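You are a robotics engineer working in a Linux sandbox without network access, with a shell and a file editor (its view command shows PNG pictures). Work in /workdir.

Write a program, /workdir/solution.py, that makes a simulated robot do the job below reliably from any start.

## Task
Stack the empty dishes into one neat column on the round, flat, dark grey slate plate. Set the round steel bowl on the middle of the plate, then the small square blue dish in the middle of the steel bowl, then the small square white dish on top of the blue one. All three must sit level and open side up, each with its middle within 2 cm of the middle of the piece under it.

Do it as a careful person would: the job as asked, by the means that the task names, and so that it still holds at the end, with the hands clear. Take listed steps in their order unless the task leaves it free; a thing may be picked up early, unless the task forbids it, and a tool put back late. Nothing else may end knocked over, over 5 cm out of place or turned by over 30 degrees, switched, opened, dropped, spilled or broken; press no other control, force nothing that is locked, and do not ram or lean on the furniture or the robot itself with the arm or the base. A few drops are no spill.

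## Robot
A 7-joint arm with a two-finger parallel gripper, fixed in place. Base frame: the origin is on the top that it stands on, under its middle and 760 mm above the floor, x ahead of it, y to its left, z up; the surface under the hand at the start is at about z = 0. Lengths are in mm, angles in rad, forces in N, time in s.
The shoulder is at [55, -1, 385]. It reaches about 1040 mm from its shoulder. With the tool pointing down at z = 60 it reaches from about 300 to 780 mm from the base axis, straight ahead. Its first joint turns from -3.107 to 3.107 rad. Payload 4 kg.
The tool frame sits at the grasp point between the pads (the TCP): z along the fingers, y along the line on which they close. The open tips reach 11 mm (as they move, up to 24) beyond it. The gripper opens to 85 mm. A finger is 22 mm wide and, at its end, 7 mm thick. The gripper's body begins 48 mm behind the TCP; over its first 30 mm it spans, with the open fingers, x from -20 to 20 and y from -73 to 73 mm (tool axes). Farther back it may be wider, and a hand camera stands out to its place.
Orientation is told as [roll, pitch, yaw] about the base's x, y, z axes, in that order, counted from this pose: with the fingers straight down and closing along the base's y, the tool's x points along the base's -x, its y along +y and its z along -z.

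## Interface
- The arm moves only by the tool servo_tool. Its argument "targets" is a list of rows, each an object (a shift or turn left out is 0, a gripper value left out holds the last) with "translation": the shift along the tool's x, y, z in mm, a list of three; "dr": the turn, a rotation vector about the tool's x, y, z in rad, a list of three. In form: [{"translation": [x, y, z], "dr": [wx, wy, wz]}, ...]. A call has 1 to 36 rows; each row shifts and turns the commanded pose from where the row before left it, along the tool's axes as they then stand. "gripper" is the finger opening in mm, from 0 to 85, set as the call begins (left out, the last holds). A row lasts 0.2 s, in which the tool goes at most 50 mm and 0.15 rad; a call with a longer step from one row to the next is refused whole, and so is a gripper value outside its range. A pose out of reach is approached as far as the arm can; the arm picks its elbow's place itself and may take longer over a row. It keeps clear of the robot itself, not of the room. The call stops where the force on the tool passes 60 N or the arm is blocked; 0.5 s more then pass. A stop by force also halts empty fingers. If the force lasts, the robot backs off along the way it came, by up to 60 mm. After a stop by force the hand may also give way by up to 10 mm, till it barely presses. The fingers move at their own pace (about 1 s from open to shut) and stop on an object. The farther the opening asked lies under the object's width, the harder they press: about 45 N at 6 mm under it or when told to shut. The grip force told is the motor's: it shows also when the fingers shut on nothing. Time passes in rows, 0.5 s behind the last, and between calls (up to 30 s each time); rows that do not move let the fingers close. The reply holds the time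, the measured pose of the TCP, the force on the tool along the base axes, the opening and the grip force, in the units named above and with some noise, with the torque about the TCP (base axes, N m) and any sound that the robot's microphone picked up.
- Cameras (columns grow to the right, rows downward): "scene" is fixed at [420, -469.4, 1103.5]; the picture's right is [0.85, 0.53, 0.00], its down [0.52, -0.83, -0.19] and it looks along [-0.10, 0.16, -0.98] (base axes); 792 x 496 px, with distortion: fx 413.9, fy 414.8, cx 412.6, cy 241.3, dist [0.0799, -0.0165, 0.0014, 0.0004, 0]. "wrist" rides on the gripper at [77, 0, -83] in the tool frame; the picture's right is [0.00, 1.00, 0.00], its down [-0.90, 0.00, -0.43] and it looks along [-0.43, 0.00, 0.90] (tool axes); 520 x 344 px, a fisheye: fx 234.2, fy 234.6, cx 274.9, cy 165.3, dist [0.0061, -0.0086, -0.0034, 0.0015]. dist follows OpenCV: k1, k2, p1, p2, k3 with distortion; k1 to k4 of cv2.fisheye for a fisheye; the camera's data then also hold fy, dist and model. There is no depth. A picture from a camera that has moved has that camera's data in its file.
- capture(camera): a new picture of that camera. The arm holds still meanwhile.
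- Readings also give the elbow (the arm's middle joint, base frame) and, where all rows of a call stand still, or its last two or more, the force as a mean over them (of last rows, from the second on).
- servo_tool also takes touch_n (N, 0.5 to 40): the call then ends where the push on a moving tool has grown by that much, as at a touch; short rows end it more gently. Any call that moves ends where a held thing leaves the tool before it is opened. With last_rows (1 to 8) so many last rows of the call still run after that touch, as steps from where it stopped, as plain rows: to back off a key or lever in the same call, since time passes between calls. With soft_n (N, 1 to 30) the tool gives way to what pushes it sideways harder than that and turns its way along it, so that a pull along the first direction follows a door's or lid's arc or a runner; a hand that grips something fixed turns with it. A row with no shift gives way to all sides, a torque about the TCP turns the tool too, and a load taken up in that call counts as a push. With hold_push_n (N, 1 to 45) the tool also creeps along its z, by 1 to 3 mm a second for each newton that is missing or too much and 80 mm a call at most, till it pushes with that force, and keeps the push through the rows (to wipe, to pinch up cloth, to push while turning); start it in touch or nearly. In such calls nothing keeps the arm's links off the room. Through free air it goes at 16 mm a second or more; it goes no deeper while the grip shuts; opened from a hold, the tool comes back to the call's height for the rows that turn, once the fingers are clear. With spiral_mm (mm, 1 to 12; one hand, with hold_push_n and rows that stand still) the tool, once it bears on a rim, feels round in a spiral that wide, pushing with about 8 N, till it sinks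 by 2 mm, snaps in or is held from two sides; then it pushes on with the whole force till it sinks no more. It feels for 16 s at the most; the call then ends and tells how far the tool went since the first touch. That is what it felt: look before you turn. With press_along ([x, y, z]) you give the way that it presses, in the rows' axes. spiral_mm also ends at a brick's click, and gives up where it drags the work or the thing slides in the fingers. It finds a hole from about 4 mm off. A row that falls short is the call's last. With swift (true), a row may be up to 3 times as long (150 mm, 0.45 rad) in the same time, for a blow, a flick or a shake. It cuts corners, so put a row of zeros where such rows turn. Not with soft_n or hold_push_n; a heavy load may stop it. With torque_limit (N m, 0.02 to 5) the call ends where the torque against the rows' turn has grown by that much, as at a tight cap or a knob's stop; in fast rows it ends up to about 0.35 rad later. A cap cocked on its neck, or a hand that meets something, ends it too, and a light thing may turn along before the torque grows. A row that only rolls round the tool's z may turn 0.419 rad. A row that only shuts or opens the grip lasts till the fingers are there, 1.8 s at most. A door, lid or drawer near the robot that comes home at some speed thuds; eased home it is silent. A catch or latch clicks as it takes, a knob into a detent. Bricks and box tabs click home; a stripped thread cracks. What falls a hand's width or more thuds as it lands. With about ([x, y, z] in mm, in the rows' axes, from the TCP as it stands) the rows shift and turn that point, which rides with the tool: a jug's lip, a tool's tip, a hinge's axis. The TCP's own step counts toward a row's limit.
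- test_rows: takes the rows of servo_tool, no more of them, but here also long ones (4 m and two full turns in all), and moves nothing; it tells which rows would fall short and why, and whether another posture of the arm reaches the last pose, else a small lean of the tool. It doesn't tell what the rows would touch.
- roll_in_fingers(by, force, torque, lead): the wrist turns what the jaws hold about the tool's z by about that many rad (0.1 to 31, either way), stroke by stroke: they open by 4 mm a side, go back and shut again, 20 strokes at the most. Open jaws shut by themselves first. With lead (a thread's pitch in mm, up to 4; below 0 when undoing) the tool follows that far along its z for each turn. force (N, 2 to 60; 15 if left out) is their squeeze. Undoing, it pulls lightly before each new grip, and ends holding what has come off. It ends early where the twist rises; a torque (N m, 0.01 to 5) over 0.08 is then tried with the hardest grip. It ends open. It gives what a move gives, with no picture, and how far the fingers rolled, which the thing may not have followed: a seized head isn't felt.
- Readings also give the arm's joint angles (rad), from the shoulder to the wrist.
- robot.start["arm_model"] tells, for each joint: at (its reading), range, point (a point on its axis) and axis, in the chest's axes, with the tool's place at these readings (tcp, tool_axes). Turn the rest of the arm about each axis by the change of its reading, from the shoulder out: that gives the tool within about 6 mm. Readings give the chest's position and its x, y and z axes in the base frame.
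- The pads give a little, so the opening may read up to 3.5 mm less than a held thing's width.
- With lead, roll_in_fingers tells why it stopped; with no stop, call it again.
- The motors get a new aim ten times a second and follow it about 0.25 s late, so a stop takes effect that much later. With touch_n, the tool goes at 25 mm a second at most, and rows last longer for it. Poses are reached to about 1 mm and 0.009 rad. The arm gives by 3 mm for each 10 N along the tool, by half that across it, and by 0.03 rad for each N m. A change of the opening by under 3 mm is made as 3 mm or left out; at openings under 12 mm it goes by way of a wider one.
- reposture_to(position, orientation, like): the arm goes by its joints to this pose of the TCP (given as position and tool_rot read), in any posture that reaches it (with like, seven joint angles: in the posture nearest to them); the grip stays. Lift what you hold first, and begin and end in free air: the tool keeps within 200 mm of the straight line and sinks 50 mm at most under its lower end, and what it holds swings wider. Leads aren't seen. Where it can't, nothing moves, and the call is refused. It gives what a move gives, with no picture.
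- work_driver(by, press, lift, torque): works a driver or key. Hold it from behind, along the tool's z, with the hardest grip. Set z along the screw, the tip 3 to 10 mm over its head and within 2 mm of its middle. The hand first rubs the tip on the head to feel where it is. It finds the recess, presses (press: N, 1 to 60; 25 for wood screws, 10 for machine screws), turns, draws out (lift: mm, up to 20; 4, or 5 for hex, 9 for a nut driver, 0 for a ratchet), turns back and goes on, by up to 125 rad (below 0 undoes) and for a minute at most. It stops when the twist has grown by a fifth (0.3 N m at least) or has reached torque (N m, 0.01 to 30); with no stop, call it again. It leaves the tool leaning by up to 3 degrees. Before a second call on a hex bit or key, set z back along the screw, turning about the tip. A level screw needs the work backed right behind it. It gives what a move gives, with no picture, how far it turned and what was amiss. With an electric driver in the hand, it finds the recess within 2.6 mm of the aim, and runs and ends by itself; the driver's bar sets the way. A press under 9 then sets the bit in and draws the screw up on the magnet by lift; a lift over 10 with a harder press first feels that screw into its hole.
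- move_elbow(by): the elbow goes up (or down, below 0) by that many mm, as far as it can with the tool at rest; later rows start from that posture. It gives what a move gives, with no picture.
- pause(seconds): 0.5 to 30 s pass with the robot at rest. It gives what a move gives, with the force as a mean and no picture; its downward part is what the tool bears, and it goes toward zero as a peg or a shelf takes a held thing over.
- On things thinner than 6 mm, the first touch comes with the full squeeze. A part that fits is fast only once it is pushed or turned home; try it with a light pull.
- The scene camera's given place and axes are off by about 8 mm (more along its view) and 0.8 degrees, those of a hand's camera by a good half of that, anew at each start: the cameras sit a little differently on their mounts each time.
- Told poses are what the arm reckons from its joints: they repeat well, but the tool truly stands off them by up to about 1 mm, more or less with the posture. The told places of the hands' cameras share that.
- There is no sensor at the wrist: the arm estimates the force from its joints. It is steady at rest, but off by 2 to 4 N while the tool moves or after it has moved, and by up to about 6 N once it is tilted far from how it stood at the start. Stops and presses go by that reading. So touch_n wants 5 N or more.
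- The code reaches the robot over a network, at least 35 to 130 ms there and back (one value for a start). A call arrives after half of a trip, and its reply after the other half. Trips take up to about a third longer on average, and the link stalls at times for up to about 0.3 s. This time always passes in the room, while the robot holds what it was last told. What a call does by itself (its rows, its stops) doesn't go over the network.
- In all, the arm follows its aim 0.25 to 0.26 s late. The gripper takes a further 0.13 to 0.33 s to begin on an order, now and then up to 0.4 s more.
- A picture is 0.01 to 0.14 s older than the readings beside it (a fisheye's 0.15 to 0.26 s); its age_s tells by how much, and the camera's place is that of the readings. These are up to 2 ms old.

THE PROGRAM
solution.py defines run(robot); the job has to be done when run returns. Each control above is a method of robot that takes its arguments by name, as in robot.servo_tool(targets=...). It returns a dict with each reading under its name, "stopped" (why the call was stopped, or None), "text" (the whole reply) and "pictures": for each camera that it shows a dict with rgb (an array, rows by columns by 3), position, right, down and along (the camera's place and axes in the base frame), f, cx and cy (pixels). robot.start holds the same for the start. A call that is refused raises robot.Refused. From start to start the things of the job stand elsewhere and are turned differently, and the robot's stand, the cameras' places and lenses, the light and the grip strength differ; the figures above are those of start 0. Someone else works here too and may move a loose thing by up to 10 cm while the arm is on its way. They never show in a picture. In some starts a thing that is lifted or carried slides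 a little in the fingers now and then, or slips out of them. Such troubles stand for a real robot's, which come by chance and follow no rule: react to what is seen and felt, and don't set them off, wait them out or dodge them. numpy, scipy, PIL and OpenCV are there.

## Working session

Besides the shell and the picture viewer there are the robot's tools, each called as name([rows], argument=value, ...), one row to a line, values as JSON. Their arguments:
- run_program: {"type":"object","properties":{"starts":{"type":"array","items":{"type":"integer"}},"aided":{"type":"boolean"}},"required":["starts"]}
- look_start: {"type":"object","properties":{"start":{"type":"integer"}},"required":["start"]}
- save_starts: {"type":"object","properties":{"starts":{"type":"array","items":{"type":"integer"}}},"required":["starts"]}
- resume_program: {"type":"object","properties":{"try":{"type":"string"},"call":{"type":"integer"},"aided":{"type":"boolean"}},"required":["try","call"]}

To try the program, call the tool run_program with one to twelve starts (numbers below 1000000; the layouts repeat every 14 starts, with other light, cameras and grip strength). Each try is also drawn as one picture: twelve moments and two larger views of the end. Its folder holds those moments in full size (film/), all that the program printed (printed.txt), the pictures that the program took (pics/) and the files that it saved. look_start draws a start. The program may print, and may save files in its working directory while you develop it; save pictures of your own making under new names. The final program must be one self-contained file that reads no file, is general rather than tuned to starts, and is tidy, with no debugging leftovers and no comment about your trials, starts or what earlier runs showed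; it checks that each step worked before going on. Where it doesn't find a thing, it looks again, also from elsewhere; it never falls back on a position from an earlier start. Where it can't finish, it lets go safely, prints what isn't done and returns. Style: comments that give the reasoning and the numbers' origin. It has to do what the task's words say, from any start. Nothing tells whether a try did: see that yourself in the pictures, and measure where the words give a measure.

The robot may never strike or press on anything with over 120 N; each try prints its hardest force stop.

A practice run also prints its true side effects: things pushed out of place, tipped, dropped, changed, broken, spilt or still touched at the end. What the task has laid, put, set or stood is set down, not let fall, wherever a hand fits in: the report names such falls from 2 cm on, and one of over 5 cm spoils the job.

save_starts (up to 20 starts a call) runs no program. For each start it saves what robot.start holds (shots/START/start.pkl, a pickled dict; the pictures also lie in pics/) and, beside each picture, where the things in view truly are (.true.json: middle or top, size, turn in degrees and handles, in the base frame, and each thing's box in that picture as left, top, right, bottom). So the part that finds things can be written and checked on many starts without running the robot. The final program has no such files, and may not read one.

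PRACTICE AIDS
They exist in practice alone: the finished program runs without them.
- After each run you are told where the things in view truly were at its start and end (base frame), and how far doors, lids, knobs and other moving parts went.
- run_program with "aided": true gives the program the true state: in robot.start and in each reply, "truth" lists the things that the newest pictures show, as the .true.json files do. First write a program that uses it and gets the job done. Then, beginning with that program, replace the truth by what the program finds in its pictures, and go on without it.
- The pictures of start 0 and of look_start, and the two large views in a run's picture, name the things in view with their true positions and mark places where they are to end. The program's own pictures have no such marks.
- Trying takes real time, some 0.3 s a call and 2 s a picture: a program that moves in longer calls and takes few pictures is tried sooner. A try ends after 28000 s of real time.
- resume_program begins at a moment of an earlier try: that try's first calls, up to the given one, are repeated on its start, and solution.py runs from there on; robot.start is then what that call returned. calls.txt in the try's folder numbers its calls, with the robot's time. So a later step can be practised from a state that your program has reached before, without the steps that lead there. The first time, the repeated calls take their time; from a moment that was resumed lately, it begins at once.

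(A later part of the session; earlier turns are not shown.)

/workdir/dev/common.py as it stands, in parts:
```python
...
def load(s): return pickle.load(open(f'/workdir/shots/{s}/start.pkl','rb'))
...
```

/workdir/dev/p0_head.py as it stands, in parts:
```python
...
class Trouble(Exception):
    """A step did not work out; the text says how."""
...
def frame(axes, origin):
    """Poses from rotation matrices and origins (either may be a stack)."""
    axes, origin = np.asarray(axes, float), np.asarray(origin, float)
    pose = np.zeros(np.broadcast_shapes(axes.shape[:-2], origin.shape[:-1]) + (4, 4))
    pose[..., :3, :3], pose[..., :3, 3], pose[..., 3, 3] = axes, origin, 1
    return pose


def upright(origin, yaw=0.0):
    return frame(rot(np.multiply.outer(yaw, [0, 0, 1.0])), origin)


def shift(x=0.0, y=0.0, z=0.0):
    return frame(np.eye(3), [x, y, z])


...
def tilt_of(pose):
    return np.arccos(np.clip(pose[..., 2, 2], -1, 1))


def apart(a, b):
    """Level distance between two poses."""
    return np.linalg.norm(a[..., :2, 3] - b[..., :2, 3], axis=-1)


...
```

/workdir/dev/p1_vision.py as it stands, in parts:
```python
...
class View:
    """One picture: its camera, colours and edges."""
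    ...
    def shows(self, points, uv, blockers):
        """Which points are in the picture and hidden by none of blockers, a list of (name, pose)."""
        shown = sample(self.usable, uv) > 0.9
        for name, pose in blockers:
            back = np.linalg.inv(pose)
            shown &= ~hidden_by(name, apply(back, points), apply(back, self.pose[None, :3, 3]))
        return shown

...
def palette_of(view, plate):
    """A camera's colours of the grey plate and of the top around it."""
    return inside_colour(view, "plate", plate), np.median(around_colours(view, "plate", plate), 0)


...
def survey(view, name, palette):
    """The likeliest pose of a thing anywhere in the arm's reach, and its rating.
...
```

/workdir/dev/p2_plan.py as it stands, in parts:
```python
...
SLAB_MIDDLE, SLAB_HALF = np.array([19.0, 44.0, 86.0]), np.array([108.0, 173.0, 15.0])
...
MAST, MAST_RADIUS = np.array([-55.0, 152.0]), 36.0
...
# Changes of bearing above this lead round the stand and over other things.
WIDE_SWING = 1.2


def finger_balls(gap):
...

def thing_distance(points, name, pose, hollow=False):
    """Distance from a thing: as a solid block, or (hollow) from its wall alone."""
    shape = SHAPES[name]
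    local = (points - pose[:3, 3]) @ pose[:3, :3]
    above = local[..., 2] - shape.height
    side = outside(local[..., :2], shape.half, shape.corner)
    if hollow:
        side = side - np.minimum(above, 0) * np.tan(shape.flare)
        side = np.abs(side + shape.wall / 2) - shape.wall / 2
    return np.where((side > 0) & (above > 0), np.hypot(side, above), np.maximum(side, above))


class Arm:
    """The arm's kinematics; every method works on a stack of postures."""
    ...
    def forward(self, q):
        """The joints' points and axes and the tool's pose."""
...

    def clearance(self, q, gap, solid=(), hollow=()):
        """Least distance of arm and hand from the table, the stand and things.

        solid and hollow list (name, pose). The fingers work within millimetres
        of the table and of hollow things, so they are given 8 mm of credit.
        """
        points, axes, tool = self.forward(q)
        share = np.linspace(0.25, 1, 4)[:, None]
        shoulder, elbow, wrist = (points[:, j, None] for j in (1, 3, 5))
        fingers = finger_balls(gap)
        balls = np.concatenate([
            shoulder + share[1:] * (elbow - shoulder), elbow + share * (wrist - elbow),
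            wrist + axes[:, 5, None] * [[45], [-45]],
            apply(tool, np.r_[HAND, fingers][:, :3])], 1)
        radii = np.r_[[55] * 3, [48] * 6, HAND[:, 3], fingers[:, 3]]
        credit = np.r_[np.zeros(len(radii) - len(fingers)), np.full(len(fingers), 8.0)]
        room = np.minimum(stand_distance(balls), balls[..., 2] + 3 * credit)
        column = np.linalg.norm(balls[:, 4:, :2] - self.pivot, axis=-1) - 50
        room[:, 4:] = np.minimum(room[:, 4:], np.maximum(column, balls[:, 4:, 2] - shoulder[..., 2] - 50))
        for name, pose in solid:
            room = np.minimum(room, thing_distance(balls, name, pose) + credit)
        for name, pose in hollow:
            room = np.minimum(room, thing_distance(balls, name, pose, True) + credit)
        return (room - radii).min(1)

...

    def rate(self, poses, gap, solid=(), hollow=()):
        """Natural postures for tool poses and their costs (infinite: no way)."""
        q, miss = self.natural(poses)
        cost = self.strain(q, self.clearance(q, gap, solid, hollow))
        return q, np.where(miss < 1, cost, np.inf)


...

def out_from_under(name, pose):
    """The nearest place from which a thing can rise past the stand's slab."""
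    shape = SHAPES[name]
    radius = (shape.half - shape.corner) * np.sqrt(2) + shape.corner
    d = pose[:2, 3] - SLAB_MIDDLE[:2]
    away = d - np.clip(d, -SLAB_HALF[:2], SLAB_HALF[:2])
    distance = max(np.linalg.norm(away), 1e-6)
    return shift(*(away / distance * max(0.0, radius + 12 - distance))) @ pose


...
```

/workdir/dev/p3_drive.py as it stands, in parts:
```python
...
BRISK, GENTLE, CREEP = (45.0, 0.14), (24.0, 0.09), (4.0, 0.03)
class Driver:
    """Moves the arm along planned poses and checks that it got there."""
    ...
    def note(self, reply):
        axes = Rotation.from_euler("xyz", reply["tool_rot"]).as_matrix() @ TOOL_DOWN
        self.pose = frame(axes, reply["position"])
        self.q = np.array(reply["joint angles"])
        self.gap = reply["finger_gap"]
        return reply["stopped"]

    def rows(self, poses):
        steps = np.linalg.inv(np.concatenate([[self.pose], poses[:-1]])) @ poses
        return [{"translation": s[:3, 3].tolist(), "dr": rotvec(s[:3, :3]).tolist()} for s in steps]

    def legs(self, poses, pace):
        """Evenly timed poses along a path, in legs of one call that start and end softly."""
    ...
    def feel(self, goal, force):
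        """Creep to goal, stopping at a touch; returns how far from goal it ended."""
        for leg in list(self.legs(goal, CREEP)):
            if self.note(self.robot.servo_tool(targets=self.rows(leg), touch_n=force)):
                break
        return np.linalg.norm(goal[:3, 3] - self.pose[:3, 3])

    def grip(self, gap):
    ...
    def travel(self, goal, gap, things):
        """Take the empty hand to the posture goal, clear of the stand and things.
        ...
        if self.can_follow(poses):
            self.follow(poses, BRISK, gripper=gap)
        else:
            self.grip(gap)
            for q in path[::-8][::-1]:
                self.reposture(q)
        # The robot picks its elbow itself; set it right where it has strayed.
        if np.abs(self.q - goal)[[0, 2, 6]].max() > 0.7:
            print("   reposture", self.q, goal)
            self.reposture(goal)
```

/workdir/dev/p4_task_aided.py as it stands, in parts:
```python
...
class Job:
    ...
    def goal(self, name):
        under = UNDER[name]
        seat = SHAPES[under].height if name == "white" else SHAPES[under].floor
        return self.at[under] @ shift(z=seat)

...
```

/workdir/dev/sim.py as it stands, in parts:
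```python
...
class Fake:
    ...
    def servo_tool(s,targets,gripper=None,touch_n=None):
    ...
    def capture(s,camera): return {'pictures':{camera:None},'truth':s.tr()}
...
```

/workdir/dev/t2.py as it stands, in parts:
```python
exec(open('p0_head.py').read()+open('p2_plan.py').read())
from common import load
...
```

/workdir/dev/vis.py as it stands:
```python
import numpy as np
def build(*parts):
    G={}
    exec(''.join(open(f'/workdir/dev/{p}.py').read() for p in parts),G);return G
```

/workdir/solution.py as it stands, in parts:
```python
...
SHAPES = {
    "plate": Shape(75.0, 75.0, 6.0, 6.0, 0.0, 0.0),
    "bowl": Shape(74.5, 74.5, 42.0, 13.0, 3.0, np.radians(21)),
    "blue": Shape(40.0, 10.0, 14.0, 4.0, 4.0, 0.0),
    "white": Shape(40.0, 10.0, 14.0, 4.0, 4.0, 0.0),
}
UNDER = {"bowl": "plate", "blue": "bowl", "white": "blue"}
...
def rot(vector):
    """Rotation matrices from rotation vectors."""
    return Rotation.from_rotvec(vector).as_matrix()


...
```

```bash
cd /workdir/dev; python - <<'E'
s=open('p2_plan.py').read()
# things: one list, bowl hollow
s=s.replace('''def thing_distance(points, name, pose, hollow=False):
    """Distance from a thing: as a solid block, or (hollow) from its wall alone."""''','''def thing_distance(points, name, pose):
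    """Distance from a thing as a solid block; for the bowl, from its wall alone."""''').replace("    if hollow:\n","    if name == \"bowl\":\n")
s=s.replace('''    def clearance(self, q, gap, solid=(), hollow=()):
        """Least distance of arm and hand from the table, the stand and things.

        solid and hollow list (name, pose). The fingers work within millimetres
        of the table and of hollow things, so they are given 8 mm of credit.
''','''    def clearance(self, q, gap, things):
        """Least distance of arm and hand from the table, the stand and things.

        things lists (name, pose). The fingers work within millimetres of them
        and of the table, so they are given 8 mm of credit.
''').replace('''        for name, pose in solid:
            room = np.minimum(room, thing_distance(balls, name, pose) + credit)
        for name, pose in hollow:
            room = np.minimum(room, thing_distance(balls, name, pose, True) + credit)
''','''        for name, pose in things:
            room = np.minimum(room, thing_distance(balls, name, pose) + credit)
''').replace("def rate(self, poses, gap, solid=(), hollow=()):","def rate(self, poses, gap, things):").replace("self.clearance(q, gap, solid, hollow)","self.clearance(q, gap, things)")
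a=s.index('def out_from_under')
s=s[:a]+'''def girth(name):
    """Radius of the circle that holds a thing."""
    shape = SHAPES[name]
    return (shape.half - shape.corner) * np.sqrt(2) + shape.corner


def lift_off(name, pose, things):
    """A thing's poses on a first small lift, out from under the slab or the bowl's rim."""
    middle = pose[:2, 3]
    corner = SLAB_MIDDLE[:2] + np.clip(middle - SLAB_MIDDLE[:2], -SLAB_HALF[:2], SLAB_HALF[:2])
    roofs = [(corner, 12.0)] + [(other[:2, 3], girth(kind)) for kind, other in things
                                if kind == "bowl" and apart(pose, other) > girth(kind)]
    out = np.zeros(2)
    for point, radius in roofs:
        distance = max(np.linalg.norm(middle - point), 1e-6)
        out += (middle - point) / distance * max(0.0, girth(name) + radius - distance)
    return np.array([shift(z=5) @ pose, shift(*out, 18) @ pose])


def carry_places(arm, name, start, goal, things, least):
    """Places for a held thing from over start to over goal.

    They follow an arc about the first joint at the height least, so that a slip
    is a short fall, and rise to pass 22 mm over other things, which allows for
    a sag in the fingers. On a wide swing the arc keeps to 270 mm (clear of the
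    stand, short of the desk's things) and to a height above the stand's slab.
    """
    ends = np.array([start[:2, 3], goal[:2, 3]])
    radius, bearing = np.linalg.norm(ends - arm.pivot, axis=1), arm.bearing(ends)
    swing = abs(bearing[1] - bearing[0])
    s = np.linspace(0, 1, 48 if swing > WIDE_SWING else 24)
    r, b = np.interp(s, [0, 1], radius), np.interp(s, [0, 1], bearing)
    height = np.full(len(s), max(least, goal[2, 3] + 24))
    if swing > WIDE_SWING:
        r += (270 - r) * np.minimum(1, swing * np.minimum(s, 1 - s) / 0.4)
        height[np.minimum(s, 1 - s) * swing > 0.3] = OVER_SLAB
    places = arm.pivot + r[:, None] * np.c_[np.cos(b), np.sin(b)]
    for kind, pose in things:
        gap = np.linalg.norm(places - pose[:2, 3], axis=1) - girth(kind) - girth(name) - 10
        top = pose[2, 3] + SHAPES[kind].height + girth(kind) * np.sin(tilt_of(pose))
        height = np.maximum(height, top + 22 - np.maximum(gap, 0))
    height = (height - np.linalg.norm(places - places[:, None], axis=-1)).max(1)
    return np.c_[places, height]


'''
s=s.replace('''WIDE_SWING = 1.2
''','''WIDE_SWING = 1.2
OVER_SLAB = 125.0  # a height at which a held thing clears the slab
''')
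open('p2_plan.py','w').write(s)
s=open('p3_drive.py').read()
s=s.replace('''            print("   reposture", self.q, goal)\n''','')
s=s.replace('''        """Creep to goal, stopping at a touch; returns how far from goal it ended."""
        for leg in list(self.legs(goal, CREEP)):
            if self.note(self.robot.servo_tool(targets=self.rows(leg), touch_n=force)):
                break
        return np.linalg.norm(goal[:3, 3] - self.pose[:3, 3])
''','''        """Creep to goal, stopping at a touch; returns how far from goal it ended."""
        for leg in list(self.legs(goal, CREEP)):
            if self.note(self.robot.servo_tool(targets=self.rows(leg), touch_n=force)):
                break
        return np.linalg.norm(goal[:3, 3] - self.pose[:3, 3])
''')
open('p3_drive.py','w').write(s)
E
cat > p4_task.py <<'E'
# ------------------------------------------------------------------- the job

LOOK_BACK = 110.0  # from this far behind a grasp the hand camera sees the whole thing
HOVER = 45.0  # this far over a grasp the fingertips clear even the bowl's rim
# Openings that leave 12 mm or more on both sides of a wall, and those that let
# go without touching the bowl's wall.
OPENING = {"bowl": 38.0, "blue": 28.0, "white": 28.0}
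RELEASE = {"bowl": 30.0, "blue": 18.0, "white": 18.0}
# How far off the middle a thing may stand. The task allows 20 mm, but the blue
# dish's corners reach to within 8 mm of the bowl's wall.
OFF_MIDDLE = {"bowl": 10.0, "blue": 7.0, "white": 8.0}
TIPPED = np.radians(6)  # more tilt than the pictures read on a level thing
SEEN = 0.3  # the support of true fits is 0.35 to 0.7; on the bare top it is 0.1
SURE = 0.92  # survey() rates things in plain view near 1.1, clutter under 0.9
ATTEMPTS = 14


class Job:
    """Keeps track of the things, and moves one at a time until all are stacked."""

    def __init__(self, robot):
        self.robot, self.hand = robot, Driver(robot)
        self.arm = self.hand.arm
        self.at = {}  # the best known pose of each thing
        self.home = {}  # where each was first picked up: a free place for it
        self.unsettled = set()  # things that may have fallen or tipped
        self.held, self.hold = None, None  # the thing in hand, and its pose in the tool frame
        self.correction = np.eye(4)  # the hand camera's true pose in its told frame
        self.palettes = {}
        self.random, self.troubles = np.random.default_rng(0), 0

    def others(self, *names):
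        return [(name, pose) for name, pose in self.at.items() if name not in names]

    def seat(self, name):
        """Where a thing belongs: on the bowl's floor, or on top of the thing under it."""
        under = SHAPES[UNDER[name]]
        height = under.floor if UNDER[name] == "bowl" else under.height
        return self.at[UNDER[name]] @ shift(z=height)

    def seated(self, name):
        if name in self.unsettled or not {name, UNDER[name]} <= self.at.keys():
            return False
        pose, seat = self.at[name], self.seat(name)
        return (apart(pose, seat) < OFF_MIDDLE[name] and abs(pose[2, 3] - seat[2, 3]) < 5
                and tilt_of(pose) < TIPPED)

    # Looking.

    def picture(self, camera="wrist"):
        lens = self.robot.capture(camera=camera)["pictures"][camera]
        if camera == "scene":
            return View(lens)
        return View(lens, self.correction, self.hand.pose, self.hand.gap)

    def look_down_on(self, point, height, heading=0.0):
        """Take a hand picture from over a point; where reach is short, the hand leans out."""
        options = [(lean, turn) for lean in np.radians([0, 15, -15, 30, -30, 45]) for turn in (0, 0.4, -0.4)]
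        foot = upright([point[0], point[1], 0], self.arm.bearing(point[:2]))
        poses = np.array([foot @ frame(rot([0, -lean, 0]), [0, 0, 0]) @ upright([0, 0, height], heading + turn)
                          @ frame(rot([np.pi, 0, 0]), [0, 0, 0]) for lean, turn in options])
        q, cost = self.arm.rate(poses, 85, self.others())
        cost += [(lean / 0.3) ** 2 + (turn / 0.5) ** 2 for lean, turn in options]
        if not np.isfinite(cost.min()):
            raise Trouble("no posture to look from")
        self.hand.travel(q[np.argmin(cost)], 85, self.others())
        return self.picture()

    def scan(self, camera, view, least=SURE):
        """Note the things that have no known place yet and that a wide picture shows."""
        for name in SHAPES:
            if name not in self.at and (name == "plate" or camera in self.palettes):
                pose, rating = survey(view, name, self.palettes.get(camera))
                if rating > least:
                    self.at[name] = pose
                    if name == "plate":
                        self.palettes[camera] = palette_of(view, pose)

    def search_room(self, name, bearing):
        """Look for a thing with both cameras, with the arm held high at one bearing after another.

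        Each posture uncovers what the arm hid in the one before. In the end a
        doubtful sighting is taken too: a close look will confirm it or not.
        """
        views = [("scene", self.picture("scene"))]
        self.scan(*views[0])
        for turn in (0.0, 0.9, -0.9, 1.8, -1.8, 2.7, -2.7):
            if name in self.at:
                return
            q = np.array([bearing + turn, -0.1, 0, 1.7, 0, 1.3, 0])
            if self.arm.low[0] + 0.2 < q[0] < self.arm.bearing(MAST + [1, 0]) - 0.7:
                self.hand.travel(q, 85, self.others())
                for camera in ("scene", "wrist"):
                    views.append((camera, self.picture(camera)))
                    self.scan(*views[-1])
        ...

E
python - <<'E'
import sys;sys.path.insert(0,'/workdir/dev')
from vis import build
from common import load
globals().update(build('p0_head','p1_vision','p2_plan'))
np.set_printoptions(precision=2,suppress=True)
for s in (0,3,7):
    a=Arm(load(s));print(a.low,a.high,a.pivot,a.bearing(MAST+[1,0]))
    for q in ([0,0.1,0,2.1,0,.95,0],[0,-.1,0,1.7,0,1.3,0],[1,-.1,0,1.7,0,1.3,0],[1.4,-.1,0,1.7,0,1.3,0],[-1,-.1,0,1.7,0,1.3,0],[-2.9,-.1,0,1.7,0,1.3,0],[0,0,0,1.6,0,1.5,0]):
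        p,ax,t=a.forward(np.array([q],float));print(q,t[0,:3,3],t[0,:3,2],t[0,:3,0],a.clearance(np.array([q],float),85,[]))
for s in range(14): print(s,load(s)['position'],end=' ')
E
```

```text
[-3.05 -2.2  -3.05  0.03 -3.05 -2.04 -3.05] [3.05 2.2  3.05 2.53 3.05 2.04 3.05] [60.   0.1] 2.2146133580713525
[0, 0.1, 0, 2.1, 0, 0.95, 0] [353.61   1.42 309.13] [-0.01 -0.   -1.  ] [ 1.    0.   -0.01] [78.25]
[0, -0.1, 0, 1.7, 0, 1.3, 0] [406.3    1.41 493.93] [ 0.24 -0.   -0.97] [0.97 0.   0.24] [36.34]
[1, -0.1, 0, 1.7, 0, 1.3, 0] [246.   292.21 493.93] [ 0.13  0.2  -0.97] [0.52 0.82 0.24] [48.83]
[1.4, -0.1, 0, 1.7, 0, 1.3, 0] [117.56 341.58 493.93] [ 0.04  0.24 -0.97] [0.17 0.96 0.24] [29.63]
[-1, -0.1, 0, 1.7, 0, 1.3, 0] [ 248.21 -290.59  493.93] [ 0.13 -0.2  -0.97] [ 0.52 -0.82  0.24] [4.85]
[-2.9, -0.1, 0, 1.7, 0, 1.3, 0] [-275.93  -84.03  493.93] [-0.23 -0.06 -0.97] [-0.94 -0.23  0.24] [44.14]
[0, 0, 0, 1.6, 0, 1.5, 0] [387.13   1.41 487.29] [ 0.04 -0.   -1.  ] [1.   0.   0.04] [51.23]
[-3.05 -2.2  -3.05  0.03 -3.05 -2.04 -3.05] [3.05 2.2  3.05 2.53 3.05 2.04 3.05] [60.1   0.12] 2.2151102346814624
[0, 0.1, 0, 2.1, 0, 0.95, 0] [353.72   1.56 308.88] [-0.01  0.   -1.  ] [ 1.    0.   -0.01] [78.32]
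[0, -0.1, 0, 1.7, 0, 1.3, 0] [406.41   1.58 493.69] [ 0.24  0.   -0.97] [0.97 0.   0.24] [36.38]
[1, -0.1, 0, 1.7, 0, 1.3, 0] [245.99 292.32 493.69] [ 0.13  0.2  -0.97] [0.52 0.82 0.24] [48.91]
[1.4, -0.1, 0, 1.7, 0, 1.3, 0] [117.53 341.64 493.69] [ 0.04  0.24 -0.97] [0.16 0.96 0.24] [29.7]
[-1, -0.1, 0, 1.7, 0, 1.3, 0] [ 248.44 -290.5   493.69] [ 0.13 -0.2  -0.97] [ 0.52 -0.82  0.24] [4.88]
[-2.9, -0.1, 0, 1.7, 0, 1.3, 0] [-275.8   -84.15  493.69] [-0.23 -0.06 -0.97] [-0.94 -0.23  0.24] [44.13]
[0, 0, 0, 1.6, 0, 1.5, 0] [387.24   1.57 487.07] [ 0.04  0.   -1.  ] [1.   0.   0.04] [51.29]
[-3.05 -2.2  -3.05  0.03 -3.05 -2.04 -3.05] [3.05 2.2  3.05 2.53 3.05 2.04 3.05] [59.9  0. ] 2.2138762499755176
[0, 0.1, 0, 2.1, 0, 0.95, 0] [353.48   1.41 309.08] [-0.01 -0.   -1.  ] [ 1.   -0.   -0.01] [78.15]
[0, -0.1, 0, 1.7, 0, 1.3, 0] [406.2    1.44 493.92] [ 0.24  0.   -0.97] [ 0.97 -0.    0.24] [36.41]
[1, -0.1, 0, 1.7, 0, 1.3, 0] [245.79 292.18 493.92] [ 0.13  0.2  -0.97] [0.52 0.82 0.24] [48.82]
[1.4, -0.1, 0, 1.7, 0, 1.3, 0] [117.34 341.51 493.92] [ 0.04  0.24 -0.97] [0.17 0.96 0.24] [29.51]
[-1, -0.1, 0, 1.7, 0, 1.3, 0] [ 248.22 -290.62  493.92] [ 0.13 -0.2  -0.97] [ 0.52 -0.82  0.24] [4.74]
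[-2.9, -0.1, 0, 1.7, 0, 1.3, 0] [-276.    -84.25  493.92] [-0.23 -0.06 -0.97] [-0.94 -0.23  0.24] [44.21]
[0, 0, 0, 1.6, 0, 1.5, 0] [387.04   1.44 487.28] [ 0.04  0.   -1.  ] [ 1.   -0.    0.04] [51.19]
0 [143.5, -524.4, 244.5] 1 [277.8, 375.8, 298.4] 2 [452.6, -301.0, 302.2] 3 [472.3, -84.7, 327.8] 4 [574.9, 120.8, 234.0] 5 [12.3, 459.5, 287.0] 6 [418.3, 387.6, 272.1] 7 [539.5, -63.1, 290.5] 8 [22.7, -469.7, 259.3] 9 [559.5, -67.1, 328.4] 10 [226.0, 390.3, 228.3] 11 [366.2, 204.6, 229.0] 12 [142.9, 524.0, 244.7] 13 [479.5, 137.8, 311.2] 
```

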